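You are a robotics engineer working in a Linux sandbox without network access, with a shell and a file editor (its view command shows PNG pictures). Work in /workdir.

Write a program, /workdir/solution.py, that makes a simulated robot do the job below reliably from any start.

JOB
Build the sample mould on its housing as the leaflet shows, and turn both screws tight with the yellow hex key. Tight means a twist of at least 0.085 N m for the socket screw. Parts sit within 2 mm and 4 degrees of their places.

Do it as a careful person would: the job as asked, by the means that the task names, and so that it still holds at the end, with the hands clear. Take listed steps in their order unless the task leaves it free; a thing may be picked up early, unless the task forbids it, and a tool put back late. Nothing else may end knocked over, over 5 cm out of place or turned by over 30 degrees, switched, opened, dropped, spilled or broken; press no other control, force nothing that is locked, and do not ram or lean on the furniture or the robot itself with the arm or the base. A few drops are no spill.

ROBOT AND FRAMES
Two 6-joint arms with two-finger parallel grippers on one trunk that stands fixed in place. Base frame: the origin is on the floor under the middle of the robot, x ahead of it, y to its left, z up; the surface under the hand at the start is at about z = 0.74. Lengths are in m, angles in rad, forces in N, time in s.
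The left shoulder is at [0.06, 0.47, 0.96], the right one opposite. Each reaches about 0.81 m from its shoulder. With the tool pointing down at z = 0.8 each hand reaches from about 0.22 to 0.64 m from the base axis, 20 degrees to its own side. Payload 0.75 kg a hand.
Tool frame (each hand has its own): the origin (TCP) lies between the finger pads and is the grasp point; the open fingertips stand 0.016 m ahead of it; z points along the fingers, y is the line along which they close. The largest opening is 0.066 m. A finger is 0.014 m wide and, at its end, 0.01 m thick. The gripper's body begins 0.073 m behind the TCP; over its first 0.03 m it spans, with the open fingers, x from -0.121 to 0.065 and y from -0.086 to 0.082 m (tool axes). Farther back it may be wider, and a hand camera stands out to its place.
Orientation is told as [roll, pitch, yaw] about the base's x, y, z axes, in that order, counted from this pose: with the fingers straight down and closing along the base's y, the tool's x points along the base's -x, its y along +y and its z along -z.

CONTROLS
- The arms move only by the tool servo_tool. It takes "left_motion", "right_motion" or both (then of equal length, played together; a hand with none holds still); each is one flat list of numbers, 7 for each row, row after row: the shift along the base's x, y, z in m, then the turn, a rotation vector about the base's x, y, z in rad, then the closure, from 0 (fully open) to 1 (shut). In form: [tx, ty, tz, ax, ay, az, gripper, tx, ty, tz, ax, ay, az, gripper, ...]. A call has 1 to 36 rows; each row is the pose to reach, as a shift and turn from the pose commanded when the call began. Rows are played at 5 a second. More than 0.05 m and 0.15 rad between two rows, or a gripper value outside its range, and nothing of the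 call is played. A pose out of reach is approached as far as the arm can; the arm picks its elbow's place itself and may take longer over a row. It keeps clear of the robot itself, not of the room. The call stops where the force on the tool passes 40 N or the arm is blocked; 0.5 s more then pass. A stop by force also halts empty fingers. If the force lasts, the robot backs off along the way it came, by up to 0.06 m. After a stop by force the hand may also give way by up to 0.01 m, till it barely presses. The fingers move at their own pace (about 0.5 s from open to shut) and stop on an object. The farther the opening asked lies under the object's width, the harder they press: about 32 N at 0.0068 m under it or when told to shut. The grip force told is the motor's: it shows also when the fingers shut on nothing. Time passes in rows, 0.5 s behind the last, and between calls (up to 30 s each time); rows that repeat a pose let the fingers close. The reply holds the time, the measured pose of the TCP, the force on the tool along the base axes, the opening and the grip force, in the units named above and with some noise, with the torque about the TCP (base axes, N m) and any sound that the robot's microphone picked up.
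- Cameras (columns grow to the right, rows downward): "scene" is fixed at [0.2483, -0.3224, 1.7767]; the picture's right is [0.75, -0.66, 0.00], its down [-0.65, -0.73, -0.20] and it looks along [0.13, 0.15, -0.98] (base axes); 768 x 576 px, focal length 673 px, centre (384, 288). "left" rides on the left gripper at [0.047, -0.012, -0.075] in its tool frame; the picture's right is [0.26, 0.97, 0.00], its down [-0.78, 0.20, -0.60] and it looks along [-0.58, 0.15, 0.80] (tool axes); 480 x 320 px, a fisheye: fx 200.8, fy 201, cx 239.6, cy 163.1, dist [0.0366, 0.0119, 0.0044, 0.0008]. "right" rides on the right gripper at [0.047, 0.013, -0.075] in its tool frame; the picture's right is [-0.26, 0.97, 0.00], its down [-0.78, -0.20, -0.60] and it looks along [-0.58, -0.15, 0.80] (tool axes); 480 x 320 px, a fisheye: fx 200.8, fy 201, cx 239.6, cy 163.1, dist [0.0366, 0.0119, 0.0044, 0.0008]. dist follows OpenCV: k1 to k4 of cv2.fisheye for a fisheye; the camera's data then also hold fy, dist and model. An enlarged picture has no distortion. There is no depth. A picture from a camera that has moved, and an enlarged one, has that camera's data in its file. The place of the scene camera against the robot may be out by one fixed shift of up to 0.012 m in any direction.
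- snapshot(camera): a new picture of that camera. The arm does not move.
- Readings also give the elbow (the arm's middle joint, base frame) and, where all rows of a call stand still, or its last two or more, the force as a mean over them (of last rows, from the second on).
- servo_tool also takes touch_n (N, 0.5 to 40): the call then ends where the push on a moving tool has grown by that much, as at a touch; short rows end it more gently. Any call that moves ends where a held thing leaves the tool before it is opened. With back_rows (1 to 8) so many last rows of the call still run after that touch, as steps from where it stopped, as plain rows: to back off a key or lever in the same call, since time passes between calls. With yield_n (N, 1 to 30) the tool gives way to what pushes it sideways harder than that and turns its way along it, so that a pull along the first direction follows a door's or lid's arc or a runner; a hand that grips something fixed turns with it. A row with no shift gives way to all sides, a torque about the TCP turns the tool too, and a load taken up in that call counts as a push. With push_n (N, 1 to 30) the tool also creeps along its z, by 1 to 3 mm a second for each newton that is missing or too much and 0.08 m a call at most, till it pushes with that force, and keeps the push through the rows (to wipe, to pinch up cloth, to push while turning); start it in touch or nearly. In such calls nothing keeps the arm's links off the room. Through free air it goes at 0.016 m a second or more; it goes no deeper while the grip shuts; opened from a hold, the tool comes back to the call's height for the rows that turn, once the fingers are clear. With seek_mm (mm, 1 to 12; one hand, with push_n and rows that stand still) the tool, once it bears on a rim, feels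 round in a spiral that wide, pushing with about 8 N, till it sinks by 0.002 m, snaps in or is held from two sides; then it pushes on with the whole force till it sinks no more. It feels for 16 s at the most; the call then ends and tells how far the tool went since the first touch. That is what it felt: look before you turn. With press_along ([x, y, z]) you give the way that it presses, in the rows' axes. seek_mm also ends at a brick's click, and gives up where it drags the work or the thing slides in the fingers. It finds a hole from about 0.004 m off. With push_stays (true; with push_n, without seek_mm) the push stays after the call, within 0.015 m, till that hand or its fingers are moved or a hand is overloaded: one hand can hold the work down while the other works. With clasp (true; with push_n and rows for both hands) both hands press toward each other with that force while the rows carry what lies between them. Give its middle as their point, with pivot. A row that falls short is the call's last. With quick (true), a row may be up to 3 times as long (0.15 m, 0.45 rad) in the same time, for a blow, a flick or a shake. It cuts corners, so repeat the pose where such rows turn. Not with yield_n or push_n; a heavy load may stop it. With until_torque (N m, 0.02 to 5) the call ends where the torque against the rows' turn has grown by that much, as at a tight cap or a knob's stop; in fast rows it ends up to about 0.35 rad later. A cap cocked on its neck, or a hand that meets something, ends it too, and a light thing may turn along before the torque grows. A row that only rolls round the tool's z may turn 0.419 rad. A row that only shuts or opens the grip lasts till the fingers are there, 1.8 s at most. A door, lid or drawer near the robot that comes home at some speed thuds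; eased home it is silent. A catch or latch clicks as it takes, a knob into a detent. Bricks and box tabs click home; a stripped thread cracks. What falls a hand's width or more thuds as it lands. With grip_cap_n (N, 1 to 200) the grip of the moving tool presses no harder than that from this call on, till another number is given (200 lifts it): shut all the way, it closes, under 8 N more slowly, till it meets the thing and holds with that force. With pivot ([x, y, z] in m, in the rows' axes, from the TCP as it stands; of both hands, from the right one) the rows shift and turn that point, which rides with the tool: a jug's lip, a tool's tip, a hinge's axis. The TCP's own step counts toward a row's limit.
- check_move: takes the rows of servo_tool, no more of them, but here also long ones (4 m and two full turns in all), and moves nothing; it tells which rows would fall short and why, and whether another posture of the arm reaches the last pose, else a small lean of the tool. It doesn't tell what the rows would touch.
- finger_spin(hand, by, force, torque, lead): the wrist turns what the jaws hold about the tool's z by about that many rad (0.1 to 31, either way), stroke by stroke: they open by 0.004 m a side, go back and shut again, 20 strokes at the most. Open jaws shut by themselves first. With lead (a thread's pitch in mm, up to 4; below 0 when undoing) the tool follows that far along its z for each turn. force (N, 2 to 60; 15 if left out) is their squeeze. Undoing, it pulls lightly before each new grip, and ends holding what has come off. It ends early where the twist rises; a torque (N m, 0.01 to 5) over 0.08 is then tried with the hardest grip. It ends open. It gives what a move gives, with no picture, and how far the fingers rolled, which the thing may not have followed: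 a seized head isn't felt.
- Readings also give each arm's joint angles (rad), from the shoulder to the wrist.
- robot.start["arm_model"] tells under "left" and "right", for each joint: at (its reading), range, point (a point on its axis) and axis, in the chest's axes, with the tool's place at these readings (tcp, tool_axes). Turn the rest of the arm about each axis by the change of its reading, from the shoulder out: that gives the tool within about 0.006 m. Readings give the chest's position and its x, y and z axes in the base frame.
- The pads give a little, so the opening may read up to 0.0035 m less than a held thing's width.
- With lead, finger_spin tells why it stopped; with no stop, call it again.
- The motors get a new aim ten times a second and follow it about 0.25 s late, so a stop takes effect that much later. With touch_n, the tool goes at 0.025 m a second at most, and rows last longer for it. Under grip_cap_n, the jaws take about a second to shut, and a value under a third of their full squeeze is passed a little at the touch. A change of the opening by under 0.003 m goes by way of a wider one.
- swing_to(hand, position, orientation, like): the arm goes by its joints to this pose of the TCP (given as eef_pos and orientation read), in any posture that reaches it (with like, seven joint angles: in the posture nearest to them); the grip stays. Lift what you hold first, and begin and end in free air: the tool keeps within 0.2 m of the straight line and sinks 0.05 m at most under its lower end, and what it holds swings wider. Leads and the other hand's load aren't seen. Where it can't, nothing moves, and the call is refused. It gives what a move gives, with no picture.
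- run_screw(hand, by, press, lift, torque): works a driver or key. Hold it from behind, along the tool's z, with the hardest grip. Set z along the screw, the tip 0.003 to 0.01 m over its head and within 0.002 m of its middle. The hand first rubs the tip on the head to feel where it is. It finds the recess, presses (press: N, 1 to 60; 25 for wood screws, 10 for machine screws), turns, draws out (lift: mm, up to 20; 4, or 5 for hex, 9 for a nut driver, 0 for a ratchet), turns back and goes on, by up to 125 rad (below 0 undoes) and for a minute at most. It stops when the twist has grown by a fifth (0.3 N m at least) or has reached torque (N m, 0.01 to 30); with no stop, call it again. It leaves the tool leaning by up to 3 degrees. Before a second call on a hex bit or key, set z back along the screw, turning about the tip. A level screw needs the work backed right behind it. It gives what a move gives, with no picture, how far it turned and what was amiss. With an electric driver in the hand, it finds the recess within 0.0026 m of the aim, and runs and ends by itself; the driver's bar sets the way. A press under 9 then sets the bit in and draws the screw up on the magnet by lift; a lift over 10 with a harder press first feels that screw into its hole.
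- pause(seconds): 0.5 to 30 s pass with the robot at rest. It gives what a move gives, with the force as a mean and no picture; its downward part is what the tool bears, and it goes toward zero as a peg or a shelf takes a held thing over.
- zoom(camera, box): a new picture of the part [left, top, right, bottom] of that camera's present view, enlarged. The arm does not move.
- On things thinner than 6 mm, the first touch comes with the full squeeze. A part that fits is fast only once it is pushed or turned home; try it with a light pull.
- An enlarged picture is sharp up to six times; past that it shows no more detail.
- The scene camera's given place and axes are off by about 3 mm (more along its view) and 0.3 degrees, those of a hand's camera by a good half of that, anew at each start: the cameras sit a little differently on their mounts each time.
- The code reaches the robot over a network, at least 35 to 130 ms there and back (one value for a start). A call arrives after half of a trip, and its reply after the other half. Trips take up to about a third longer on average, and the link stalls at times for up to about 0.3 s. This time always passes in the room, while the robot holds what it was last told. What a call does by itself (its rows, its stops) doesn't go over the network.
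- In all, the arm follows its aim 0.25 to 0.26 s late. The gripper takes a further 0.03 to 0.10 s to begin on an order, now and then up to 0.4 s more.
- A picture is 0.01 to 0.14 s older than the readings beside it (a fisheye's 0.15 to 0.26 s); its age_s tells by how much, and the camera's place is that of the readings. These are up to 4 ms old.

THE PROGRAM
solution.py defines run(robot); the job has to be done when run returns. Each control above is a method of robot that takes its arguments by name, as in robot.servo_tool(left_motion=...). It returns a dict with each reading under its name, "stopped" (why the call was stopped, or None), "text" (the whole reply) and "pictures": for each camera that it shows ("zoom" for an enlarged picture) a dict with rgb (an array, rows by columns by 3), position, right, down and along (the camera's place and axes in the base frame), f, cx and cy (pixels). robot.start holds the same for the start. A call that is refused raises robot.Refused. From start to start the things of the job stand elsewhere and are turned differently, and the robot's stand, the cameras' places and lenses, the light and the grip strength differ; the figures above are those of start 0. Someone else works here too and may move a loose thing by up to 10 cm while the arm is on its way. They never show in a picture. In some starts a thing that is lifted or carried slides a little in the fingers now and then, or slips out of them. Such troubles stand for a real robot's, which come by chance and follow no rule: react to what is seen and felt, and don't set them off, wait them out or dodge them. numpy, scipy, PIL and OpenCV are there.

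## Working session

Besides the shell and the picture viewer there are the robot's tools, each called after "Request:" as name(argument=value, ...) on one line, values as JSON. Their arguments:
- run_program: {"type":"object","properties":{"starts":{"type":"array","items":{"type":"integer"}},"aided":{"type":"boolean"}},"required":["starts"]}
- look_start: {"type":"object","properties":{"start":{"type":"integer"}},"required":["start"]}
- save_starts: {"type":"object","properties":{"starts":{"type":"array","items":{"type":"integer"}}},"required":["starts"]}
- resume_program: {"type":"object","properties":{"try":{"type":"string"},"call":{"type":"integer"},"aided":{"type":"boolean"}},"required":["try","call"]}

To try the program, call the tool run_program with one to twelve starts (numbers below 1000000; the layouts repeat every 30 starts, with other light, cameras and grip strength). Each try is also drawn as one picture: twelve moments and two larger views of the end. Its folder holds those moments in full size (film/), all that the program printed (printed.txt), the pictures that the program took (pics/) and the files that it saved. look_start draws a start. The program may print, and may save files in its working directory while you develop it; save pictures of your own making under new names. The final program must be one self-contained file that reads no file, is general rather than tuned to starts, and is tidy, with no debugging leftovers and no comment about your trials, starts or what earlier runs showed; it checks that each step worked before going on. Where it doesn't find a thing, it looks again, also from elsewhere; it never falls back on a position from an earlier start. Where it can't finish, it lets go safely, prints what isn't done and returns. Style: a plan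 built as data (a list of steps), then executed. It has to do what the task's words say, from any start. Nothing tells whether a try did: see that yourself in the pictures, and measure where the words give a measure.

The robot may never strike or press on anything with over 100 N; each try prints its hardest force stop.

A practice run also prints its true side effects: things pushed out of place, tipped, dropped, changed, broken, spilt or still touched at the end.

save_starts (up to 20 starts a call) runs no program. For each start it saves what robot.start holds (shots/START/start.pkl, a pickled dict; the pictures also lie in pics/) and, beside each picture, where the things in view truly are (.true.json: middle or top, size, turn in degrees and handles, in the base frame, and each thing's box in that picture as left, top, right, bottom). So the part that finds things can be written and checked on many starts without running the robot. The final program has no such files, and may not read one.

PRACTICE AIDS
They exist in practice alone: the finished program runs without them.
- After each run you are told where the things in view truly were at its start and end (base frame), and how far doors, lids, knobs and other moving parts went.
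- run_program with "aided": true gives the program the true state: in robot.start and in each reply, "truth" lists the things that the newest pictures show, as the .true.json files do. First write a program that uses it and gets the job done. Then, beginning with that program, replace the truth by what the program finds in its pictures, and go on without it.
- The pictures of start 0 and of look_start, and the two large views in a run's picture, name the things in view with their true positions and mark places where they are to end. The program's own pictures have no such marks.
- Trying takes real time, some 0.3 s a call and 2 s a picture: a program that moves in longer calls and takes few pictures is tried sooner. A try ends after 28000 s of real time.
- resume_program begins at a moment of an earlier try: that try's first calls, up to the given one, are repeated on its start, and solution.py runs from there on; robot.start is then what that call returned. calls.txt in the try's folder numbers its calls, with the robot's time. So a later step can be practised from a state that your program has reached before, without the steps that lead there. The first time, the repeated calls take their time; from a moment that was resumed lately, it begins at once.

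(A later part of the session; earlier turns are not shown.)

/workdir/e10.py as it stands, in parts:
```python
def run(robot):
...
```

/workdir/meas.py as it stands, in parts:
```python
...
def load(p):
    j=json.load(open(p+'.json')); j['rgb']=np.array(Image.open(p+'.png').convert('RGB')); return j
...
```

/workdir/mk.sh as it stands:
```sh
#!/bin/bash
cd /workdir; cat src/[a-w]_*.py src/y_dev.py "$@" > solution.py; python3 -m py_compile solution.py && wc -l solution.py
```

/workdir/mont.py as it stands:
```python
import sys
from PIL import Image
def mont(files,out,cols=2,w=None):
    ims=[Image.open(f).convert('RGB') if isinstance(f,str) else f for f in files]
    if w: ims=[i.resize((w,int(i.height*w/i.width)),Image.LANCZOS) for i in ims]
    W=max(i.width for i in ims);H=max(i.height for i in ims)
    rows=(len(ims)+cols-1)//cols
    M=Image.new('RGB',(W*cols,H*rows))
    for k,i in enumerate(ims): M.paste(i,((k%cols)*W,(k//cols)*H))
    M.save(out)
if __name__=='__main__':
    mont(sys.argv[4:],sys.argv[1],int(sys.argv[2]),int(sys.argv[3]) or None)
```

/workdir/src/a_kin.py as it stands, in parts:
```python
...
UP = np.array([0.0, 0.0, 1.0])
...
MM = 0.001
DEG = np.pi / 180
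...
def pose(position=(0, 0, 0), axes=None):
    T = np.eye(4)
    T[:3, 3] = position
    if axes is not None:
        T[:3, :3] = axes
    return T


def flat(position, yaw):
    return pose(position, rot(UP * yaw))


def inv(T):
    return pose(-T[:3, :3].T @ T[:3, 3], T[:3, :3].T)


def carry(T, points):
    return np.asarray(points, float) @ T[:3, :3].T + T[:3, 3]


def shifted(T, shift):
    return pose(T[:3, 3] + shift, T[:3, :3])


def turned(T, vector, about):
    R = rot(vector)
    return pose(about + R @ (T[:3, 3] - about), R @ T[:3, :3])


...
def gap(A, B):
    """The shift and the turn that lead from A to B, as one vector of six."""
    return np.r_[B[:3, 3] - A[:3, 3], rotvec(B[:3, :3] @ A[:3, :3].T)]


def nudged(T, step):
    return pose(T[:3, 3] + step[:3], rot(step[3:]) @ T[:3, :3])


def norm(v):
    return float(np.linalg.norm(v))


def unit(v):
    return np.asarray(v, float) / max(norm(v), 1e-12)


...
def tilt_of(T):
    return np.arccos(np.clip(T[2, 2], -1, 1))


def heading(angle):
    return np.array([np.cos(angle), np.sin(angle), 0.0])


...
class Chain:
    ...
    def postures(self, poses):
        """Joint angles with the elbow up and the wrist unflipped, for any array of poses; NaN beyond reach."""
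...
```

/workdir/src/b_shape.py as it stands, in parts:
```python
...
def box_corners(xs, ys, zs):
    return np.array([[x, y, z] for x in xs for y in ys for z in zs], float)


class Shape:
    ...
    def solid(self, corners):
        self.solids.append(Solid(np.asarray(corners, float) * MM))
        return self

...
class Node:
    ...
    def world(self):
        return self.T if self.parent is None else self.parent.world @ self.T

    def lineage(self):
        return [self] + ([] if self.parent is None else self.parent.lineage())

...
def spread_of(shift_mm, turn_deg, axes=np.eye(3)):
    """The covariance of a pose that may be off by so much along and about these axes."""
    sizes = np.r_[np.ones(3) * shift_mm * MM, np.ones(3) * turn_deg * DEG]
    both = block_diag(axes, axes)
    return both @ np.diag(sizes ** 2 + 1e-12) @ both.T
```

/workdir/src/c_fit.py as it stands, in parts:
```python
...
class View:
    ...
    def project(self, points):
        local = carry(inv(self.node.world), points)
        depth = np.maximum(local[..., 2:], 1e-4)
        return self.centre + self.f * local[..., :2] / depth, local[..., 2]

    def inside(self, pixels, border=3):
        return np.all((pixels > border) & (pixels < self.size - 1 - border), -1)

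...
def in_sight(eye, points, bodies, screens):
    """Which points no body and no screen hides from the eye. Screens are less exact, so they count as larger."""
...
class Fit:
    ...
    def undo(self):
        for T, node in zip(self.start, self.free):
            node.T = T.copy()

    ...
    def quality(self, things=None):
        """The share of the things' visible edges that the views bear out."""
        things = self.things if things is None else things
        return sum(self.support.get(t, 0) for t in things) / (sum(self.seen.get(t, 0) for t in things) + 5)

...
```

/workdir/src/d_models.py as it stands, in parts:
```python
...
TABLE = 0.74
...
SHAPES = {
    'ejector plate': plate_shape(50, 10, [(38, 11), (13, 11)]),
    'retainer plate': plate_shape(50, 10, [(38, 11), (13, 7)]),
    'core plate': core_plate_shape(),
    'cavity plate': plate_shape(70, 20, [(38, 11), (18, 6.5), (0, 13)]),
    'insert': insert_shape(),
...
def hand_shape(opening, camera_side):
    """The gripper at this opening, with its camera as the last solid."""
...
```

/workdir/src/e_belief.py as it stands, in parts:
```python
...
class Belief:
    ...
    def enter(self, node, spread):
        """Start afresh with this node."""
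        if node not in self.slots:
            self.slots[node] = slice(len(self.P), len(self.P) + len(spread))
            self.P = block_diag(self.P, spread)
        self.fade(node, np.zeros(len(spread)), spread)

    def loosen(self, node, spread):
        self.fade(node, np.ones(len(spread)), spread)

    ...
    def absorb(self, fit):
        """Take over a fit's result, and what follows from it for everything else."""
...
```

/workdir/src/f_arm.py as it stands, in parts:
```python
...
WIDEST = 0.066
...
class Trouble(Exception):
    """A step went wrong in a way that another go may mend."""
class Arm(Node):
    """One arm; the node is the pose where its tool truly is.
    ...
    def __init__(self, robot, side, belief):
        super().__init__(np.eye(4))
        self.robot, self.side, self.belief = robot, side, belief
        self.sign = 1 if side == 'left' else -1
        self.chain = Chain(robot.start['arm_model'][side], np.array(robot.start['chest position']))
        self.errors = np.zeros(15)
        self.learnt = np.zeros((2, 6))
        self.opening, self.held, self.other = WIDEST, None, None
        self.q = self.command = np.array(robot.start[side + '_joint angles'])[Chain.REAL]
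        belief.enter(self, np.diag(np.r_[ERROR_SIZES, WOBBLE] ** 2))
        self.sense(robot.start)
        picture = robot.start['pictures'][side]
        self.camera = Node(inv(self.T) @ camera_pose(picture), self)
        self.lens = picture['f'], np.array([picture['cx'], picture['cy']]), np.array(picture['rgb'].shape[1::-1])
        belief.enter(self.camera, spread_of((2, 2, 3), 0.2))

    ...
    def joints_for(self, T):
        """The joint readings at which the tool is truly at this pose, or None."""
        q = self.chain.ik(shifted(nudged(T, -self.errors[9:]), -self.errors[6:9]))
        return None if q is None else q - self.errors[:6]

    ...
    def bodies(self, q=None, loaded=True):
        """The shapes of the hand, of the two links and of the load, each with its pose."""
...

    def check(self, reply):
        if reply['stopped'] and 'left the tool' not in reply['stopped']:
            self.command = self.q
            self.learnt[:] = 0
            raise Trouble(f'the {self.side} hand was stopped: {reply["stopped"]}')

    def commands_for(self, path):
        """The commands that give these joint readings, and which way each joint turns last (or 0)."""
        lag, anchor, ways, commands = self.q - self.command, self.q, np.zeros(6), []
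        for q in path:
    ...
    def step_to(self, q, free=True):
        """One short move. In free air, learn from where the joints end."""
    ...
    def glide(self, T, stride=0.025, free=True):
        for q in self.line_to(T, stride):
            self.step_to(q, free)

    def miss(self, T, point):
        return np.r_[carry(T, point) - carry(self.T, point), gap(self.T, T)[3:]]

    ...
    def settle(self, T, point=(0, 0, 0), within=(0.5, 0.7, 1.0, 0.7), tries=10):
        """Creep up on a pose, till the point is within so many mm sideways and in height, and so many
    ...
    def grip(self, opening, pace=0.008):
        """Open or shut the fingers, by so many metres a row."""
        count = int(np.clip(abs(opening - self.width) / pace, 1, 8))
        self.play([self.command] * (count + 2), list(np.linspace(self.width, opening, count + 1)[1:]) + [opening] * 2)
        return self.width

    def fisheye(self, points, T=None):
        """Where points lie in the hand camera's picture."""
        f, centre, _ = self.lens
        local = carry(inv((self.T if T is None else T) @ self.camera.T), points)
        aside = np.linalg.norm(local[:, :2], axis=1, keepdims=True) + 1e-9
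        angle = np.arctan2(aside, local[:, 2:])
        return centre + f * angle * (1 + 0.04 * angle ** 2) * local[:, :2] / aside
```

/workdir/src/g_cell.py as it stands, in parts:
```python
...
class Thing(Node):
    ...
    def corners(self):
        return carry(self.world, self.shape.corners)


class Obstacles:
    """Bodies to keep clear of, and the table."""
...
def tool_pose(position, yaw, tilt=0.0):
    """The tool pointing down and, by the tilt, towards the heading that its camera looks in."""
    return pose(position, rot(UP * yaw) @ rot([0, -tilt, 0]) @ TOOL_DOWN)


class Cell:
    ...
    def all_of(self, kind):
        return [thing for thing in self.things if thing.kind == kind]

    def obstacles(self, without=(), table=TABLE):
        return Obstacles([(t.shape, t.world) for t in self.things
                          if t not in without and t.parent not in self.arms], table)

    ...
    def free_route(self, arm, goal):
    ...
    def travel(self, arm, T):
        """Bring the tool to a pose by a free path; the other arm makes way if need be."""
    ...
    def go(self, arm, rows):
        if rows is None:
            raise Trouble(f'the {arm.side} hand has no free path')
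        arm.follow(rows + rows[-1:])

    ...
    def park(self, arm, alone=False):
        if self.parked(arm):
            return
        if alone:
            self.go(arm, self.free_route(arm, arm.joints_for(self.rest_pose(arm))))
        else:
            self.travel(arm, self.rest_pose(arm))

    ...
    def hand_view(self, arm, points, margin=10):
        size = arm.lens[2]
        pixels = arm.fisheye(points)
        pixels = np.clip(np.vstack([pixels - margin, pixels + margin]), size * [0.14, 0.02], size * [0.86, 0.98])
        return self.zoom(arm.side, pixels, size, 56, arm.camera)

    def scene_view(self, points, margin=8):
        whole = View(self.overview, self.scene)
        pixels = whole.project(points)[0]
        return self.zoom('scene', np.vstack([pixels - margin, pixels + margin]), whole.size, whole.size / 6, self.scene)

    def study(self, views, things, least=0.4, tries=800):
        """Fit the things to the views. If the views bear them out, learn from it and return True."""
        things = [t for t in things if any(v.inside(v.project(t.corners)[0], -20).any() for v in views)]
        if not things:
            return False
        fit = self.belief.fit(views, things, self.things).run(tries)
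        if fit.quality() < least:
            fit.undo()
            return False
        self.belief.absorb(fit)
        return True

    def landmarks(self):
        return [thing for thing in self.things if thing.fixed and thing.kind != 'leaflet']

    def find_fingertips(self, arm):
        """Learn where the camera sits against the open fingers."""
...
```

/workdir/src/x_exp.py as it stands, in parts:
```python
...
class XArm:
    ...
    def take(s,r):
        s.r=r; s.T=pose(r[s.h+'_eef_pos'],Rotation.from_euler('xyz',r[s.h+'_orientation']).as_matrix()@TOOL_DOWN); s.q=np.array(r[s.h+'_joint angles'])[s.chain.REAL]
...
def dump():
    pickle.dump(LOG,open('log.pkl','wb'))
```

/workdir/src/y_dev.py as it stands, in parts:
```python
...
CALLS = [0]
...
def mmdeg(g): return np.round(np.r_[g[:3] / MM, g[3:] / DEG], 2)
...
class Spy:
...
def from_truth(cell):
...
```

```bash
cd /workdir && cat > src/h_grips.py <<'E'


# ---------------------------------------------------------------- choosing grips

# Two faces to press on: their heading, distance, half length and heights, and how low the fingertips may end.
Pinch = namedtuple('Pinch', 'turn width half heights lows')
Grip = namedtuple('Grip', 'T width cost')
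Hop = namedtuple('Hop', 'arm width take give')
Stop = namedtuple('Stop', 'station T tool opening')

PINCHES = {
    'ejector plate': [Pinch(0, 50, 50, (0, 10), (2,))],
    'retainer plate': [Pinch(0, 50, 50, (0, 10), (2,))],
    'core plate': [Pinch(0, 50, 70, (0, 20), (4, 10))],
    'cavity plate': [Pinch(0, 50, 70, (0, 20), (4, 10))],
    'insert': [Pinch(0, 32, 23, (0, 16), (3, 9.5)), Pinch(90, 46, 16, (0, 16), (3,))],
    'bush': [Pinch(0, 26, 27, (11.5, 19.2), (13,)), Pinch(90, 54, 13, (11.5, 19.2), (9, 13))],
    'pin': [Pinch(0, 6, 0, (5, 71), (14, 24, 34, 46))],
    'spring': [Pinch(0, 19.6, 0, (0, 29), (4, 11))],
    'screw': [Pinch(0, 10, 0, (14, 20), (10, 12.5))],
    'key': [Pinch(0, 16, 35, (88, 104), (84,))],
}
PAD_POINTS = np.array([(x, 0, z) for x in range(-5, 8) for z in range(-5, 16)]) * MM
FINGERTIP = np.array([2, 0, 15]) * MM
HOP_COST = 5.0


@lru_cache(None)
def grips_of(kind):
    """The tool's poses against a part that hold it well, each with a cost."""
    grips, part = {}, Obstacles([(SHAPES[kind], np.eye(4))], -1)
    for pinch, tilt in product(PINCHES[kind], np.arange(-60, 91, 10) * DEG):
        offsets = [x for x in (0, -12, 12, -24, 24) if abs(x) <= pinch.half / 2]
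        for low, offset, depth in product(pinch.lows, offsets, (4,) if pinch.half else (11, 5, 1, -2)):
            tip = np.array([offset + depth * np.sin(tilt), 0, low + 7 * abs(np.sin(tilt)) + 1]) * MM
            T = tool_pose(tip, 0, tilt) @ pose(-FINGERTIP)
            x, _, z = carry(T, PAD_POINTS).T / MM
            touch = (np.abs(x) <= max(pinch.half, 1)) & (z >= pinch.heights[0]) & (z <= pinch.heights[1])
            T = flat((0, 0, 0), pinch.turn * DEG) @ T
            hand = hand_shape(round(pinch.width) + 6, 1)
            if touch.sum() > 3 and part.room([(hand, T)], 0.003) > 0.0022:
                lever = np.hypot(x[touch].std(), z[touch].std())
                cost = (2.5 / lever) ** 2 + (x[touch].mean() / 12) ** 2 + (low / 40) ** 2 * (kind == 'pin')
                grips[tuple(np.round(T / (2 * MM)).ravel())] = Grip(T, pinch.width * MM, cost)
    return list(grips.values())


@lru_cache(None)
def spins_of(kind):
    """The turns that leave a part as it was."""
    count = 2 if PINCHES[kind][0].half else 12
    spins = [flat((0, 0, 0), 2 * np.pi * k / count) for k in range(count)]
    if kind == 'spring':
        spins += [turned(S, [0, np.pi, 0], SHAPES[kind].middle) for S in spins]
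    return np.array(spins)


def strain(arm, tools):
    """How awkward these poses of the tool are for the arm; infinite where it can't take them."""
    q = arm.chain.postures(nudged(np.eye(4), -np.r_[arm.errors[6:9], 0, 0, 0]) @ tools)
    reach = (arm.chain.upper + arm.chain.fore) * np.cos((q[..., 2] - arm.chain.crook) / 2)
    room = arm.chain.room(q - arm.errors[:6])
    cost = (np.maximum(reach - 0.52, 0) / 0.035) ** 2 + (np.maximum(0.7 - q[..., 4], 0) / 0.2) ** 2
    cost += (np.maximum(0.4 - room, 0) / 0.2) ** 2 + (1 + tools[..., 2, 2]) * 1.5
    return np.where((reach < 0.598) & (room > 0.1) & (q[..., 4] > 0.2), cost, np.inf)


class Station:
    """A pose in which a part is taken or put, and what each grip of each arm costs there.

    The costs are hopeful at first; check() adds what the things round about have to say.
    """

    def __init__(self, arms, kind, T, obstacles, lift, spares=(14, 7), extra=0.0):
        self.arms, self.grips, self.T = arms, grips_of(kind), T
        self.obstacles, self.lift, self.spares = obstacles, lift, spares
        self.poses = T @ spins_of(kind)
        self.tools = self.poses[:, None] @ np.array([grip.T for grip in self.grips])
        solids = hand_shape(min(66, round(PINCHES[kind][0].width) + spares[-1]), 1).solids
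        fingers, body = (self.tools[..., 2, :3] @ np.vstack([solid.corners for solid in part]).T
                         + self.tools[..., 2, 3:] - TABLE for part in (solids[:4], solids[4:]))
        above = (fingers.min(-1) > 0.8 * MM) & (body.min(-1) > 8 * MM)
        self.cost = np.full((2,) + above.shape, np.inf)
        for cost, arm in zip(self.cost, arms):
            low = self.tools[above]
            cost[above] = extra + np.maximum(strain(arm, low), strain(arm, pose(UP * lift) @ low))
        self.least = self.cost.min(1).ravel()
        self.stops = {}

    def room(self, arm, tool, opening):
        hand, room = hand_shape(round(opening / MM), arm.sign), 0.006
        for height in np.linspace(0, self.lift, int(self.lift / 0.016) + 2):
            room = self.obstacles.room([(hand, shifted(tool, UP * height))], room)
            if room < 1.2 * MM:
                break
        return room

    def check(self, choice):
        """The best way to take this arm and grip here, or None if the check has changed its cost."""
        side, g = divmod(choice, len(self.grips))
        index = side, self.cost[side, :, g].argmin(), g
        if index in self.stops:
            return self.stops[index]
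        arm, tool, width = self.arms[side], self.tools[index[1:]], self.grips[g].width
        q, options = arm.joints_for(tool), [(np.inf, 0)]
        shut = self.room(arm, tool, width - MM)
        if shut > 1.2 * MM and q is not None and self.obstacles.room(arm.bodies(q)[1:3], 0.01) >= 0.01:
            for k, spare in enumerate(self.spares):
                opening = min(WIDEST, width + spare * MM)
                room = min(shut, self.room(arm, tool, opening))
                options.append((1.5 * k + ((0.006 - room) / 0.003) ** 2 if room > 1.2 * MM else np.inf, opening))
        cost, opening = min(options)
        self.cost[index] += cost
        self.least = self.cost.min(1).ravel()
        self.stops[index] = Stop(self, self.poses[index[1]], tool, opening)
        return None


def cheapest_chain(source, relays, goals, limit=60.0):
    """The cheapest hops from the source to a goal, by way of two relays at most; None if there are none."""
    stations = relays + goals
    gripping = np.tile([grip.cost for grip in source.grips], 2) + HOP_COST
    for _ in range(4000):
        least = np.array([station.least for station in stations])
        holding, layers, best = source.least + gripping, [], (limit, None, None)
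        for hop in range(3 if relays else 1):
            choices = (holding + least).argmin(1)
            arrived = (holding + least).min(1)
            goal = len(relays) + arrived[len(relays):].argmin()
            best = min(best, (arrived[goal], hop, goal), key=lambda option: option[0])
            leaving = (arrived[:, None] + least + gripping)[:max(len(relays), 1)]
            layers.append((choices, leaving.argmin(0)))
            holding = leaving.min(0)
        _, last, end = best
        if last is None:
            return None
        chain = []
        for hop in range(last, -1, -1):
            choice = layers[hop][0][end]
            begin = layers[hop - 1][1][choice] if hop else None
            side, g = divmod(choice, len(source.grips))
            chain.insert(0, Hop(source.arms[side], source.grips[g].width,
                                (stations[begin] if hop else source).check(choice), stations[end].check(choice)))
            end = begin
        if all(hop.take and hop.give for hop in chain):
            return chain
    return None
E
cat > t3.py <<'E'
from dev import *
for k in PINCHES:
    t=time.time(); g=grips_of(k); print(k,len(g),round(time.time()-t,2),np.round(np.percentile([x.cost for x in g],[0,25,50,75,100]),1), sorted({round(np.degrees(np.arccos(-x.T[2,2]))) for x in g}))
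E
OMP_NUM_THREADS=1 python3 t3.py
```

```text
ejector plate 80 0.1 [0.3 1.1 1.8 4.2 6.4] [0, 10, 20, 30, 40, 50, 60, 70, 80, 90]
retainer plate 80 0.05 [0.3 1.1 1.8 4.2 6.4] [0, 10, 20, 30, 40, 50, 60, 70, 80, 90]
core plate 147 0.13 [0.2 0.7 1.6 4.1 6.4] [0, 10, 20, 30, 40, 50, 60, 70, 80, 90]
cavity plate 147 0.09 [0.2 0.7 1.6 4.1 6.4] [0, 10, 20, 30, 40, 50, 60, 70, 80, 90]
insert 48 0.09 [0.2 0.3 0.3 0.4 1.2] [0, 10, 20, 30, 40, 50, 60, 70, 80, 90]
bush 80 0.09 [0.3 0.4 0.8 1.6 2.8] [0, 10, 20, 30, 40, 50, 60, 70, 80, 90]
pin 208 0.17 [0.3 0.6 1.  1.6 5.1] [0, 10, 20, 30, 40, 50, 60, 70, 80, 90]
spring 104 0.09 [0.1 0.3 0.4 0.5 3.7] [0, 10, 20, 30, 40, 50, 60, 70, 80, 90]
screw 92 0.08 [ 1.6  1.9  2.2  3.3 12.5] [0, 10, 20, 30, 40, 50, 60, 70, 80, 90]
key 48 0.05 [0.2 0.3 0.6 1.5 2.4] [0, 10, 20, 30, 40, 50, 60, 70, 80, 90]
```

```bash
cd /workdir && python3 - <<'E'
s=open('src/g_cell.py').read()
a=s.index('    def study(self'); b=s.index('    def landmarks(self):')
s=s[:a]+'''    def study(self, views, things, sure=(), least=0.45, tries=800):
        """Fit the things to the views. If the views bear them out, and each sure one too, learn from it."""
        things = [t for t in things if any(v.inside(v.project(t.corners)[0], -20).any() for v in views) or t in sure]
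        if not things:
            return False
        fit = self.belief.fit(views, things, self.things).run(tries)
        if min([fit.quality()] + [fit.quality([thing]) for thing in sure]) < least:
            fit.undo()
            return False
        self.belief.absorb(fit)
        return True

    def sights(self):
        return [thing for thing in self.things if thing.kind != 'leaflet']

'''+s[b:]
s+='''
    def calibrate(self, arm):
        """Learn the arm's errors from wide views of the table in different postures."""
        bearing = np.arctan2(*(self.housing.middle - arm.chain.shoulder)[1::-1])
        for k, (reach, swing, yaw, tilt) in enumerate(((0.33, 0, 0, 0.2), (0.42, 0.4, -1.2, 0.3), (0.36, -0.15, 1.3, 0))):
            position = arm.chain.shoulder + reach * heading(bearing + arm.sign * swing) - UP * (0.01 + 0.015 * k)
            self.travel(arm, tool_pose(position, bearing + arm.sign * yaw, tilt))
            if k == 0:
                self.find_fingertips(arm)
            view = self.hand_view(arm, carry(arm.camera.world, [[-0.7, -0.6, 1], [0.7, 0.45, 1]]), 0)
            self.study([view], self.sights(), tries=2000)

    def vantage(self, arm, marks, avoid):
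        """A pose from which this arm sees the marks well, and across the other arm's line of sight."""
        target = marks.mean(0)
        options = [arm.T]
        for distance, azimuth, slope, angle in product((0.17, 0.23, 0.3, 0.4), range(0, 360, 20), (20, 35, 50), (40, 52)):
            T = tool_pose((0, 0, 0), azimuth * DEG, (90 - slope - angle) * DEG)
            way = heading(azimuth * DEG) * np.cos(slope * DEG) - UP * np.sin(slope * DEG)
            options.append(shifted(T, target - distance * way - carry(T, arm.camera.T[:3, 3])))
        eyes = (np.array(options) @ arm.camera.T)[:, :3, 3]
        distances = np.linalg.norm(target - eyes, axis=1)
        alike = (target - eyes) @ unit(target - arm.other.camera.world[:3, 3]) / distances
        costs = 0.5 * strain(arm, np.array(options)) + (distances / 0.2) ** 2 + 5 * alike ** 2
        framed = np.abs(arm.fisheye(marks) / arm.lens[2] - 0.5).max() < 0.33
        costs[0] += -1.5 if framed else np.inf
        obstacles, partner, best = self.obstacles(), Obstacles(avoid, 0), (np.inf, None)
        for k in np.argsort(costs):
            if costs[k] >= best[0]:
                break
            q = arm.joints_for(options[k])
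            bodies = [] if q is None else arm.bodies(q)
            if bodies and obstacles.room(bodies, 0.03) >= 0.03 and partner.room(bodies, 0.06) >= 0.06:
                seen = in_sight(eyes[k], marks, [body[:2] for body in obstacles.bodies], bodies[:1] + avoid[:3])
                best = min(best, (costs[k] + 8 * (1 - seen.mean()) ** 2, k))
        return None if best[1] is None else options[best[1]]
'''
open('src/g_cell.py','w').write(s)
s=open('src/f_arm.py').read()
s=s.replace('''    def check(self, reply):
        if reply['stopped'] and 'left the tool' not in reply['stopped']:
            self.command = self.q
            self.learnt[:] = 0
            raise Trouble(f'the {self.side} hand was stopped: {reply["stopped"]}')
''','''    def check(self, reply):
        if reply['stopped']:
            self.command = self.q
            self.learnt[:] = 0
        if self.held and self.width < self.gripped - 1.8 * MM:
            raise Trouble(f'the {self.held.kind} has left the {self.side} hand')
        if reply['stopped']:
            raise Trouble(f'the {self.side} hand was stopped: {reply["stopped"]}')
''')
s=s.replace("self.opening, self.held, self.other = WIDEST, None, None","self.opening, self.held, self.gripped, self.other = WIDEST, None, 0.0, None")
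open('src/f_arm.py','w').write(s)
E
cat > src/j_handle.py <<'E'


# ---------------------------------------------------------------- taking and putting

ON_TABLE = spread_of((1.5, 1.5, 0.05), (0.1, 0.1, 2))
IN_HAND = (1.0, 0.15, 1.0), (0.4, 2, 0.4)
SLIDE = (0.7, 0.03, 0.7), (0.1, 1.5, 0.1)
SEATED = spread_of((0.4, 0.4, 0.15), (0.3, 0.3, 0.6))


class Handler(Cell):
    """Takes parts and puts them down."""

    def lift_for(self, thing):
        return np.ptp(thing.corners[:, 2]) + 0.016

    def source(self, thing):
        return Station(self.arms, thing.kind, thing.world, self.obstacles([thing], 0), self.lift_for(thing))

    def relays(self, thing):
        """Free places on the table for a part, upright or lying as it does now."""
        obstacles, stations = self.obstacles([thing], 0), []
        attitudes = [pose(UP * TABLE)] + [shifted(thing.world, -thing.middle * [1, 1, 0])] * int(tilt_of(thing.world) > 0.2)
        turns = range(0, 180 if PINCHES[thing.kind][0].half else 1, 30), range(0, 360, 30)
        for x, y in product(np.arange(0.27, 0.55, 0.045), np.arange(-0.45, 0.36, 0.05)):
            for attitude, yaws in zip(attitudes, turns):
                for yaw in yaws:
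                    T = flat((x, y, 0), yaw * DEG) @ attitude
                    room = obstacles.room([(thing.shape, T)], 0.04)
                    if room > 0.015 and carry(T, thing.shape.corners)[:, 0].min() > 0.23:
                        stations.append(Station(self.arms, thing.kind, T, obstacles, self.lift_for(thing),
                                                extra=((0.04 - room) / 0.02) ** 2))
        return stations

    def chain_to(self, thing, goals):
        source = self.source(thing)
        return cheapest_chain(source, [], goals, 17.0) or cheapest_chain(source, self.relays(thing), goals)

    def inspect(self, arm, thing):
        """Measure a part from the hand, with what lies round it."""
        around = thing.middle + box_corners((-1, 1), (-1, 1), (0,)) * 0.035
        view = self.hand_view(arm, np.vstack([thing.corners, around]))
        if not self.study([view], self.sights(), [thing]):
            raise Trouble(f'the {thing.kind} is not where it was')

    def attach(self, arm, thing, grip):
        """The pads have centred the part and turned it square to themselves."""
        planned = inv(grip)
        step = gap(planned, inv(arm.T) @ thing.world)
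        middle = carry(inv(arm.T), thing.middle) * [1, 0, 1] + carry(planned, thing.shape.middle) * [0, 1, 0]
        T = nudged(planned, step * [0, 0, 0, 0, 1, 0])
        thing.T, thing.parent = shifted(T, middle - carry(T, thing.shape.middle)), arm
        arm.held, arm.gripped = thing, arm.width
        self.belief.enter(thing, self.in_grip(thing, *IN_HAND))

    def in_grip(self, thing, shift, turn):
        """The spread of a held part that may shift along the tool's axes and turn about the pads."""
        back = inv(thing.T)
        lever = np.eye(6)
        lever[:3, 3:] = np.cross(carry(back, FINGERTIP / 2), np.eye(3)).T
        return lever @ spread_of(shift, turn, back[:3, :3]) @ lever.T

    def detach(self, arm, parent, T, spread):
        thing, arm.held = arm.held, None
        thing.T, thing.parent = T, parent
        self.belief.enter(thing, spread)

    def pick(self, thing, hop):
        arm, station = hop.arm, hop.take.station
        grip = inv(station.T) @ hop.take.tool
        if abs(arm.opening - hop.take.opening) > MM:
            arm.grip(hop.take.opening, 0.03)
        self.travel(arm, shifted(thing.world @ grip, UP * station.lift))
        self.belief.loosen(thing, ON_TABLE)
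        self.inspect(arm, thing)
        arm.glide(shifted(thing.world @ grip, UP * min(station.lift - 0.01, 0.03)), 0.02)
        arm.glide(shifted(thing.world @ grip, UP * 0.006), 0.012)
        self.inspect(arm, thing)
        arm.glide(thing.world @ grip)
        arm.settle(thing.world @ grip, FINGERTIP, (1.2, 1.2, 2, 2.5), 3)
        arm.grip(max(hop.width - 0.009, 0))
        if not -4.2 * MM < arm.width - hop.width < 2 * MM:
            arm.grip(hop.take.opening)
            arm.glide(shifted(arm.T, UP * station.lift))
            raise Trouble(f'the {arm.side} hand missed the {thing.kind}')
        self.attach(arm, thing, grip)
        arm.glide(shifted(arm.T, UP * min(station.lift, 0.04)), 0.015)
        self.inspect(arm, thing)

    def release(self, arm, hop, parent, T, spread):
        self.detach(arm, parent, T, spread)
        arm.grip(hop.give.opening, 0.004)
        arm.glide(shifted(arm.T, UP * hop.give.station.lift), 0.02)

    def put(self, thing, hop):
        """Set the held part down on the table."""
        arm = hop.arm
        goal = hop.give.T @ inv(hop.take.T) @ hop.take.station.T
        self.travel(arm, shifted(goal, UP * 0.025) @ inv(thing.T))
        for height in (0.006, -0.0007):
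            self.belief.loosen(thing, self.in_grip(thing, *SLIDE))
            self.inspect(arm, thing)
            arm.glide(shifted(goal, UP * height) @ inv(thing.T), 0.01, free=height > 0)
        self.release(arm, hop, None, shifted(goal, (thing.middle - carry(goal, thing.shape.middle)) * [1, 1, 0]), ON_TABLE)
        self.inspect(arm, thing)
E
cat > src/k_build.py <<'E'


# ---------------------------------------------------------------- building

# A part's place in the housing's axes, and the heights of its foot at which it meets something on its way; in mm.
Seat = namedtuple('Seat', 'kind x z gates within')


class Builder(Handler):
    """Sets parts into the mould."""

    def seat_station(self, seat, thing):
        T = self.housing.world @ pose(np.array([seat.x, 0, seat.z]) * MM)
        return Station(self.arms, seat.kind, T, self.obstacles([thing], 0), (seat.gates[0] - seat.z + 14) * MM, (7, 4))

    def fetch(self, seat):
        """Take up a part for this seat, by way of the table if need be; return it and its last hop."""
        for _ in range(4):
            chains = [(thing, self.chain_to(thing, [self.seat_station(seat, thing)]))
                      for thing in self.all_of(seat.kind) if thing.parent is None]
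            chains = [(thing, chain) for thing, chain in chains if chain]
            if not chains:
                raise Trouble(f'no grip leads the {seat.kind} to its place')
            thing, chain = min(chains, key=lambda option: len(option[1]))
            self.pick(thing, chain[0])
            if len(chain) == 1:
                return thing, chain[0]
            self.put(thing, chain[0])
        raise Trouble(f'the {seat.kind} does not come within reach')

    def marks(self, seat, height):
        half = np.abs(SHAPES[seat.kind].corners[:, :2]).max(0) / MM + 2
        xs, ys = seat.x + half[0] * np.array([-1, 0, 1]), half[1] * np.array([-1, 1])
        return carry(self.housing.world, box_corners(xs, ys, (height + 2,)) * MM)

    def post_helper(self, arm, seat, lowest):
        q = arm.joints_for(lowest)
        avoid = arm.bodies(loaded=False) + ([] if q is None else arm.bodies(q, loaded=False))
        T = self.vantage(arm.other, self.marks(seat, seat.gates[0]), avoid)
        if T is not None and T is not arm.other.T:
            rows = self.free_route(arm.other, arm.other.joints_for(T))
            if rows is not None:
                self.go(arm.other, rows)

    def watch(self, arm, thing, seat):
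        """Measure a part against the mould with every camera that sees them."""
        around = box_corners((seat.x - 35, seat.x + 35), (-27, 27), (seat.gates[0] - 15, seat.gates[0] + 5))
        points = np.vstack([thing.corners, carry(self.housing.world, around * MM)])
        views = [self.hand_view(arm, points), self.scene_view(points)]
        if np.abs(arm.other.fisheye(points).mean(0) / arm.other.lens[2] - 0.5).max() < 0.35:
            views.append(self.hand_view(arm.other, points))
        if not self.study(views, [t for t in self.things if t is thing or self.housing in t.lineage()], [thing]):
            raise Trouble(f'the {thing.kind} is not seen where it should be')

    def insert(self, thing, hop, seat):
        arm = hop.arm
        goal = inv(hop.give.station.T) @ hop.give.T @ inv(hop.take.T) @ hop.take.station.T
        goal = pose(np.array([seat.x, 0, seat.z]) * MM) @ goal
        foot = carry(inv(goal), np.array([seat.x, 0, seat.z]) * MM)

        def aim(height, aside=(0, 0)):
            return self.housing.world @ shifted(goal, np.r_[aside, height - seat.z] * MM) @ inv(thing.T)

        def reached():
            return carry(inv(self.housing.world) @ thing.world, foot)[2] / MM

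        def lower(start, aside):
            height = start
            while height > seat.z - 2:
                near = min(abs(height - 2 - gate) for gate in seat.gates + (seat.z,)) < 7
                height = max(height - (2.5 if near else 7), seat.z - 2)
                q = arm.joints_for(aim(height, aside))
                arm.step_to(q, free=False)
                log('  lower', round(height, 1), round(reached(), 1), mmdeg(arm.miss(aim(reached()), carry(thing.T, foot))), arm.wrench[:3])
                if reached() > height + 4.5:
                    break
            return reached() < seat.z + 1.5

        self.travel(arm, aim(seat.gates[0] + 14))
        self.post_helper(arm, seat, aim(seat.z))
        self.belief.loosen(thing, self.in_grip(thing, *SLIDE))
        self.watch(arm, thing, seat)
        height = seat.gates[0] + 3
        arm.glide(aim(height + 2), 0.006)
        for attempt in range(12):
            self.watch(arm, thing, seat)
            arm.glide(aim(height))
            ok = arm.settle(aim(height), carry(thing.T, foot), (seat.within, 1.5, 1.2, 0.9 if PINCHES[seat.kind][0].half else 5), 6)
            log(' settled', ok, mmdeg(arm.miss(aim(height), carry(thing.T, foot))))
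            if lower(height, (0, 0)):
                break
            height = reached() + 3
            arm.glide(aim(height + 2), free=False)
            self.belief.loosen(thing, self.in_grip(thing, *SLIDE))
        else:
            raise Trouble(f'the {thing.kind} does not go in')
        self.release(arm, hop, self.housing, goal, SEATED)
        self.watch(arm, thing, seat)

    def mount(self, seat):
        thing, hop = self.fetch(seat)
        self.insert(thing, hop, seat)


SEATS = [Seat('ejector plate', 0, 16, (104,), 1.0), Seat('pin', -13, 20, (26,), 0.4), Seat('pin', 13, 20, (26,), 0.4),
         Seat('retainer plate', 0, 26, (104, 91), 1.0), Seat('spring', -38, 36, (104,), 1.0), Seat('spring', 38, 36, (104,), 1.0),
         Seat('core plate', 0, 66, (104, 91), 1.0), Seat('insert', 0, 78, (91, 86), 0.5), Seat('cavity plate', 0, 86, (104, 94), 1.0),
         Seat('bush', 0, 94.5, (106,), 0.4), Seat('screw', -18, 106, (113.7,), 0.5), Seat('screw', 18, 106, (113.7,), 0.5)]
E
cat >> src/y_dev.py <<'E'
    cell.housing = cell.all_of('housing')[0]
class _Pk(pickle.Pickler):
    def persistent_id(s, o):
        if isinstance(o, Spy): return ('robot', 0)
        if isinstance(o, type) and globals().get(o.__name__) is o: return ('cls', o.__name__)
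        if isinstance(o, Shape):
            for k, v in SHAPES.items():
                if v is o: return ('shape', k)
            return ('none', 0)
def checkpoint(cell, name, extra=None):
    with open(f'ck_{name}.pkl', 'wb') as f: _Pk(f).dump((cell, CALLS[0], extra))
    log('CHECKPOINT', name, CALLS[0])
def restore(path, robot):
    class U(pickle.Unpickler):
        def persistent_load(s, p):
            return {'robot': lambda: robot, 'cls': lambda: globals()[p[1]], 'shape': lambda: SHAPES[p[1]], 'none': lambda: None}[p[0]]()
    cell, CALLS[0], extra = U(open(path, 'rb')).load()
    for arm in cell.arms: arm.shape = hand_shape(round(arm.width / MM), arm.sign)
    return cell, extra
def describe(chain):
    if not chain: return 'none'
    def one(s): return f"{np.round(s.T[:2, 3], 2).tolist()} dir{np.round(s.tool[:3, 2], 2).tolist()} op{s.opening / MM:.0f}"
    return ' ; '.join(f"{h.arm.side} G{np.round((inv(h.take.T) @ h.take.tool)[:3, 3] / MM).tolist()} {one(h.take)} -> {one(h.give)}" for h in chain)
_chain_to = Handler.chain_to
def chain_to(s, thing, goals):
    t0 = time.process_time(); c = _chain_to(s, thing, goals); log('chain', thing.kind, f'cpu={time.process_time() - t0:.1f}', describe(c)); return c
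Handler.chain_to = chain_to
_grip = Arm.grip
def grip(s, *a):
    T = s.T; w = _grip(s, *a); log('grip', s.side, round(a[0] / MM, 1), '->', round(w / MM, 1), mmdeg(gap(T, s.T))); return w
Arm.grip = grip
E
cat > t4.py <<'E'
from dev import *
import os; os.chdir('/tmp'); exec(open('/workdir/src/y_dev.py').read()); os.chdir('/workdir')
log=print
class Fake:
    def __init__(s,n):
        s.start=pickle.load(open(f'shots/{n}/start.pkl','rb')); s.Refused=Exception
        tr={}
        for f in glob.glob(f'shots/{n}/pics/*.true.json'):
            d=json.load(open(f)); d=d if isinstance(d,list) else d.get('things',d)
            for t in d: tr[(t['name'],tuple(t['centre']))]=t
        s.start['truth']=list(tr.values())
if __name__=='__main__':
  for n in map(int,sys.argv[1:]):
    print('=== start',n)
    cell=Builder(Fake(n)); from_truth(cell)
    for seat in SEATS:
        th=[t for t in cell.all_of(seat.kind) if t.parent is None]
        if not th: continue
        cell.chain_to(th[0],[cell.seat_station(seat,th[0])])
        th[0].parent=cell.housing; th[0].T=pose(np.array([seat.x,0,seat.z])*MM)
E
OMP_NUM_THREADS=1 python3 t4.py 0 3
```

```text
=== start 0
chain ejector plate cpu=0.9 right G[-8.0, 0.0, 19.0] [0.42, -0.1] dir[0.17, 0.02, -0.98] op64 -> [0.55, -0.15] dir[-0.0, 0.17, -0.98] op57
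chain pin cpu=1.5 right G[4.0, 0.0, 62.0] [0.38, 0.06] dir[-0.0, 0.5, -0.87] op20 -> [0.55, -0.14] dir[-0.0, 0.5, -0.87] op13
chain pin cpu=1.7 right G[-8.0, 0.0, 40.0] [0.38, 0.02] dir[0.0, 0.87, -0.5] op20 -> [0.55, -0.16] dir[0.87, 0.0, -0.5] op13
chain retainer plate cpu=0.7 none
chain spring cpu=1.3 none
chain spring cpu=1.6 right G[2.0, -0.0, 27.0] [0.4, -0.38] dir[0.0, 0.0, -1.0] op34 -> [0.55, -0.19] dir[0.0, 0.0, -1.0] op27
chain core plate cpu=0.0 right G[7.0, 0.0, 20.0] [0.46, 0.03] dir[0.1, 0.49, -0.87] op64 -> [0.55, -0.15] dir[-0.0, 0.5, -0.87] op57
chain insert cpu=0.4 right G[-4.0, -0.0, 28.0] [0.38, -0.19] dir[0.01, -0.5, -0.87] op46 -> [0.55, -0.15] dir[0.0, 0.5, -0.87] op39
chain cavity plate cpu=0.1 right G[9.0, 0.0, 26.0] [0.55, -0.38] dir[0.01, 0.64, -0.77] op64 -> [0.55, -0.15] dir[-0.0, 0.64, -0.77] op57
chain bush cpu=0.2 right G[0.0, -4.0, 31.0] [0.36, -0.55] dir[0.22, 0.45, -0.87] op66 -> [0.55, -0.15] dir[0.5, 0.0, -0.87] op61
chain screw cpu=0.3 right G[4.0, -0.0, 29.0] [0.3, -0.22] dir[-0.5, 0.07, -0.87] op24 -> [0.55, -0.13] dir[0.25, 0.43, -0.87] op17
chain screw cpu=0.2 right G[-5.0, -0.0, 31.0] [0.32, -0.31] dir[0.49, -0.41, -0.77] op24 -> [0.55, -0.17] dir[0.0, 0.64, -0.77] op17
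=== start 3
chain ejector plate cpu=0.9 left G[2.0, 0.0, 18.0] [0.39, 0.13] dir[0.0, 0.0, -1.0] op64 -> [0.32, 0.1] dir[0.0, 0.0, -1.0] op64 ; right G[-7.0, 0.0, 20.0] [0.32, 0.1] dir[0.66, 0.38, -0.64] op64 -> [0.5, -0.2] dir[0.0, 0.77, -0.64] op57
chain pin cpu=0.7 right G[-1.0, 0.0, 41.0] [0.33, 0.0] dir[0.0, 0.17, -0.98] op20 -> [0.5, -0.19] dir[0.0, 0.17, -0.98] op13
chain pin cpu=1.5 right G[3.0, 0.0, 31.0] [0.33, -0.03] dir[0.17, -0.0, -0.98] op20 -> [0.5, -0.21] dir[-0.0, -0.17, -0.98] op13
chain retainer plate cpu=1.1 left G[-4.0, 0.0, 20.0] [0.6, 0.19] dir[0.31, -0.39, -0.87] op64 -> [0.4, -0.0] dir[-0.0, -0.5, -0.87] op64 ; right G[-4.0, 0.0, 20.0] [0.4, -0.0] dir[0.0, 0.5, -0.87] op64 -> [0.5, -0.2] dir[0.0, 0.5, -0.87] op57
chain spring cpu=1.9 left G[2.0, -0.0, 20.0] [0.43, 0.23] dir[0.0, 0.0, -1.0] op34 -> [0.27, 0.05] dir[0.0, 0.0, -1.0] op34 ; right G[-3.0, -0.0, 29.0] [0.27, 0.05] dir[0.3, 0.17, -0.94] op34 -> [0.5, -0.16] dir[0.0, 0.34, -0.94] op27
chain spring cpu=2.1 right G[-1.0, -0.0, 21.0] [0.37, -0.27] dir[-0.14, 0.1, -0.98] op34 -> [0.5, -0.24] dir[0.0, -0.17, -0.98] op27
chain core plate cpu=0.0 right G[-19.0, 0.0, 28.0] [0.56, 0.03] dir[0.26, 0.72, -0.64] op64 -> [0.5, -0.2] dir[0.0, 0.77, -0.64] op57
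chain insert cpu=0.3 right G[2.0, 0.0, 25.0] [0.33, -0.2] dir[0.0, 0.0, -1.0] op46 -> [0.5, -0.2] dir[0.0, 0.0, -1.0] op39
chain cavity plate cpu=0.1 right G[4.0, 0.0, 27.0] [0.48, -0.45] dir[-0.04, -0.17, -0.98] op64 -> [0.5, -0.2] dir[-0.0, 0.17, -0.98] op57
chain bush cpu=0.2 right G[0.0, 0.0, 30.0] [0.27, -0.49] dir[-0.16, -0.07, -0.98] op40 -> [0.5, -0.2] dir[0.0, 0.17, -0.98] op33
chain screw cpu=0.1 right G[1.0, 0.0, 31.0] [0.28, -0.16] dir[-0.26, 0.22, -0.94] op24 -> [0.5, -0.18] dir[0.0, 0.34, -0.94] op17
chain screw cpu=0.8 right G[5.0, 0.0, 29.0] [0.39, -0.31] dir[-0.17, 0.04, -0.98] op24 -> [0.5, -0.22] dir[-0.0, 0.17, -0.98] op17
```

```bash
cd /workdir && cat > e11.py <<'E'
def run(robot):
    cell=Builder(Spy(robot)); from_truth(cell); L,R=cell.arms
    try:
        cell.park(R); cell.calibrate(L); cell.park(L); cell.calibrate(R)
        for arm in cell.arms: log(arm.side,arm.errors[:6]/DEG,arm.errors[6:9]/MM,mmdeg(arm.errors[9:]))
        checkpoint(cell,'0')
        for k,seat in enumerate(SEATS):
            log('#####',seat.kind)
            cell.mount(seat)
            checkpoint(cell,str(k+1))
    except Trouble as e:
        log('TROUBLE',e); print('TROUBLE',e)
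E
./mk.sh e11.py
```

```text
1658 solution.py
```

Request:
run_program(starts=[3,33], aided=true)

```text
start 3: the program ran to its end; ended at 52 s after 19 calls; force stops 0; side effects: none; picture: runs/013_start3/film.png
truly, at the start (base frame, m): ejector plate middle [0.391, 0.129, 0.745], turned 139.0 degrees; retainer plate middle [0.605, 0.188, 0.745], turned -52.0 degrees; core plate middle [0.564, 0.032, 0.75], turned 70.0 degrees; core insert middle [0.329, -0.195, 0.748], turned 43.0 degrees; cavity plate middle [0.477, -0.447, 0.75], turned -103.0 degrees; sprue bush middle [0.268, -0.494, 0.753], turned -156.0 degrees; ejector pin middle [0.33, 0.005, 0.78], turned -90.0 degrees; return spring middle [0.43, 0.231, 0.754], turned 92.0 degrees; ejector pin middle [0.33, -0.032, 0.78], turned -90.0 degrees; return spring middle [0.372, -0.271, 0.754], turned 146.0 degrees; socket screw middle [0.28, -0.163, 0.75], turned 79.0 degrees; socket screw middle [0.392, -0.306, 0.75], turned -14.0 degrees; t-handle hex key middle [0.42, -0.58, 0.796], turned -90.0 degrees
truly, at the end (base frame, m): ejector plate middle [0.333, 0.174, 0.745], turned 138.0 degrees; retainer plate middle [0.605, 0.188, 0.745], turned -52.0 degrees; core plate middle [0.564, 0.032, 0.75], turned 70.0 degrees; core insert middle [0.329, -0.195, 0.748], turned 43.0 degrees; cavity plate middle [0.477, -0.447, 0.75], turned -103.0 degrees; sprue bush middle [0.268, -0.494, 0.753], turned -156.0 degrees; ejector pin middle [0.33, 0.005, 0.78], turned -90.0 degrees; return spring middle [0.43, 0.231, 0.754], turned 92.0 degrees; ejector pin middle [0.33, -0.032, 0.78], turned -90.0 degrees; return spring middle [0.372, -0.271, 0.754], turned 146.0 degrees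; socket screw middle [0.28, -0.163, 0.75], turned 79.0 degrees; socket screw middle [0.392, -0.306, 0.75], turned -14.0 degrees; t-handle hex key middle [0.42, -0.58, 0.796], turned -90.0 degrees
TROUBLE the ejector plate is not where it was

start 33: the program ran to its end; ended at 105 s after 73 calls; force stops 0; side effects: none; picture: runs/013_start33/film.png
truly, at the start (base frame, m): ejector plate middle [0.391, 0.129, 0.745], turned 139.0 degrees; retainer plate middle [0.605, 0.188, 0.745], turned -52.0 degrees; core plate middle [0.564, 0.032, 0.75], turned 70.0 degrees; core insert middle [0.329, -0.195, 0.748], turned 43.0 degrees; cavity plate middle [0.477, -0.447, 0.75], turned -103.0 degrees; sprue bush middle [0.268, -0.494, 0.753], turned -156.0 degrees; ejector pin middle [0.33, 0.005, 0.78], turned -90.0 degrees; return spring middle [0.43, 0.231, 0.754], turned 92.0 degrees; ejector pin middle [0.33, -0.032, 0.78], turned -90.0 degrees; return spring middle [0.372, -0.271, 0.754], turned 146.0 degrees; socket screw middle [0.28, -0.163, 0.75], turned 79.0 degrees; socket screw middle [0.392, -0.306, 0.75], turned -14.0 degrees
truly, at the end (base frame, m): ejector plate middle [0.316, 0.097, 0.745], turned -149.0 degrees; retainer plate middle [0.605, 0.188, 0.745], turned -52.0 degrees; core plate middle [0.564, 0.032, 0.75], turned 70.0 degrees; core insert middle [0.329, -0.195, 0.748], turned 43.0 degrees; cavity plate middle [0.477, -0.447, 0.75], turned -103.0 degrees; sprue bush middle [0.268, -0.494, 0.753], turned -156.0 degrees; ejector pin middle [0.33, 0.005, 0.78], turned -90.0 degrees; return spring middle [0.43, 0.231, 0.754], turned 92.0 degrees; ejector pin middle [0.33, -0.032, 0.78], turned -90.0 degrees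; return spring middle [0.372, -0.271, 0.754], turned 146.0 degrees; socket screw middle [0.28, -0.163, 0.75], turned 79.0 degrees; socket screw middle [0.392, -0.306, 0.75], turned -14.0 degrees
TROUBLE the right hand missed the ejector plate
```

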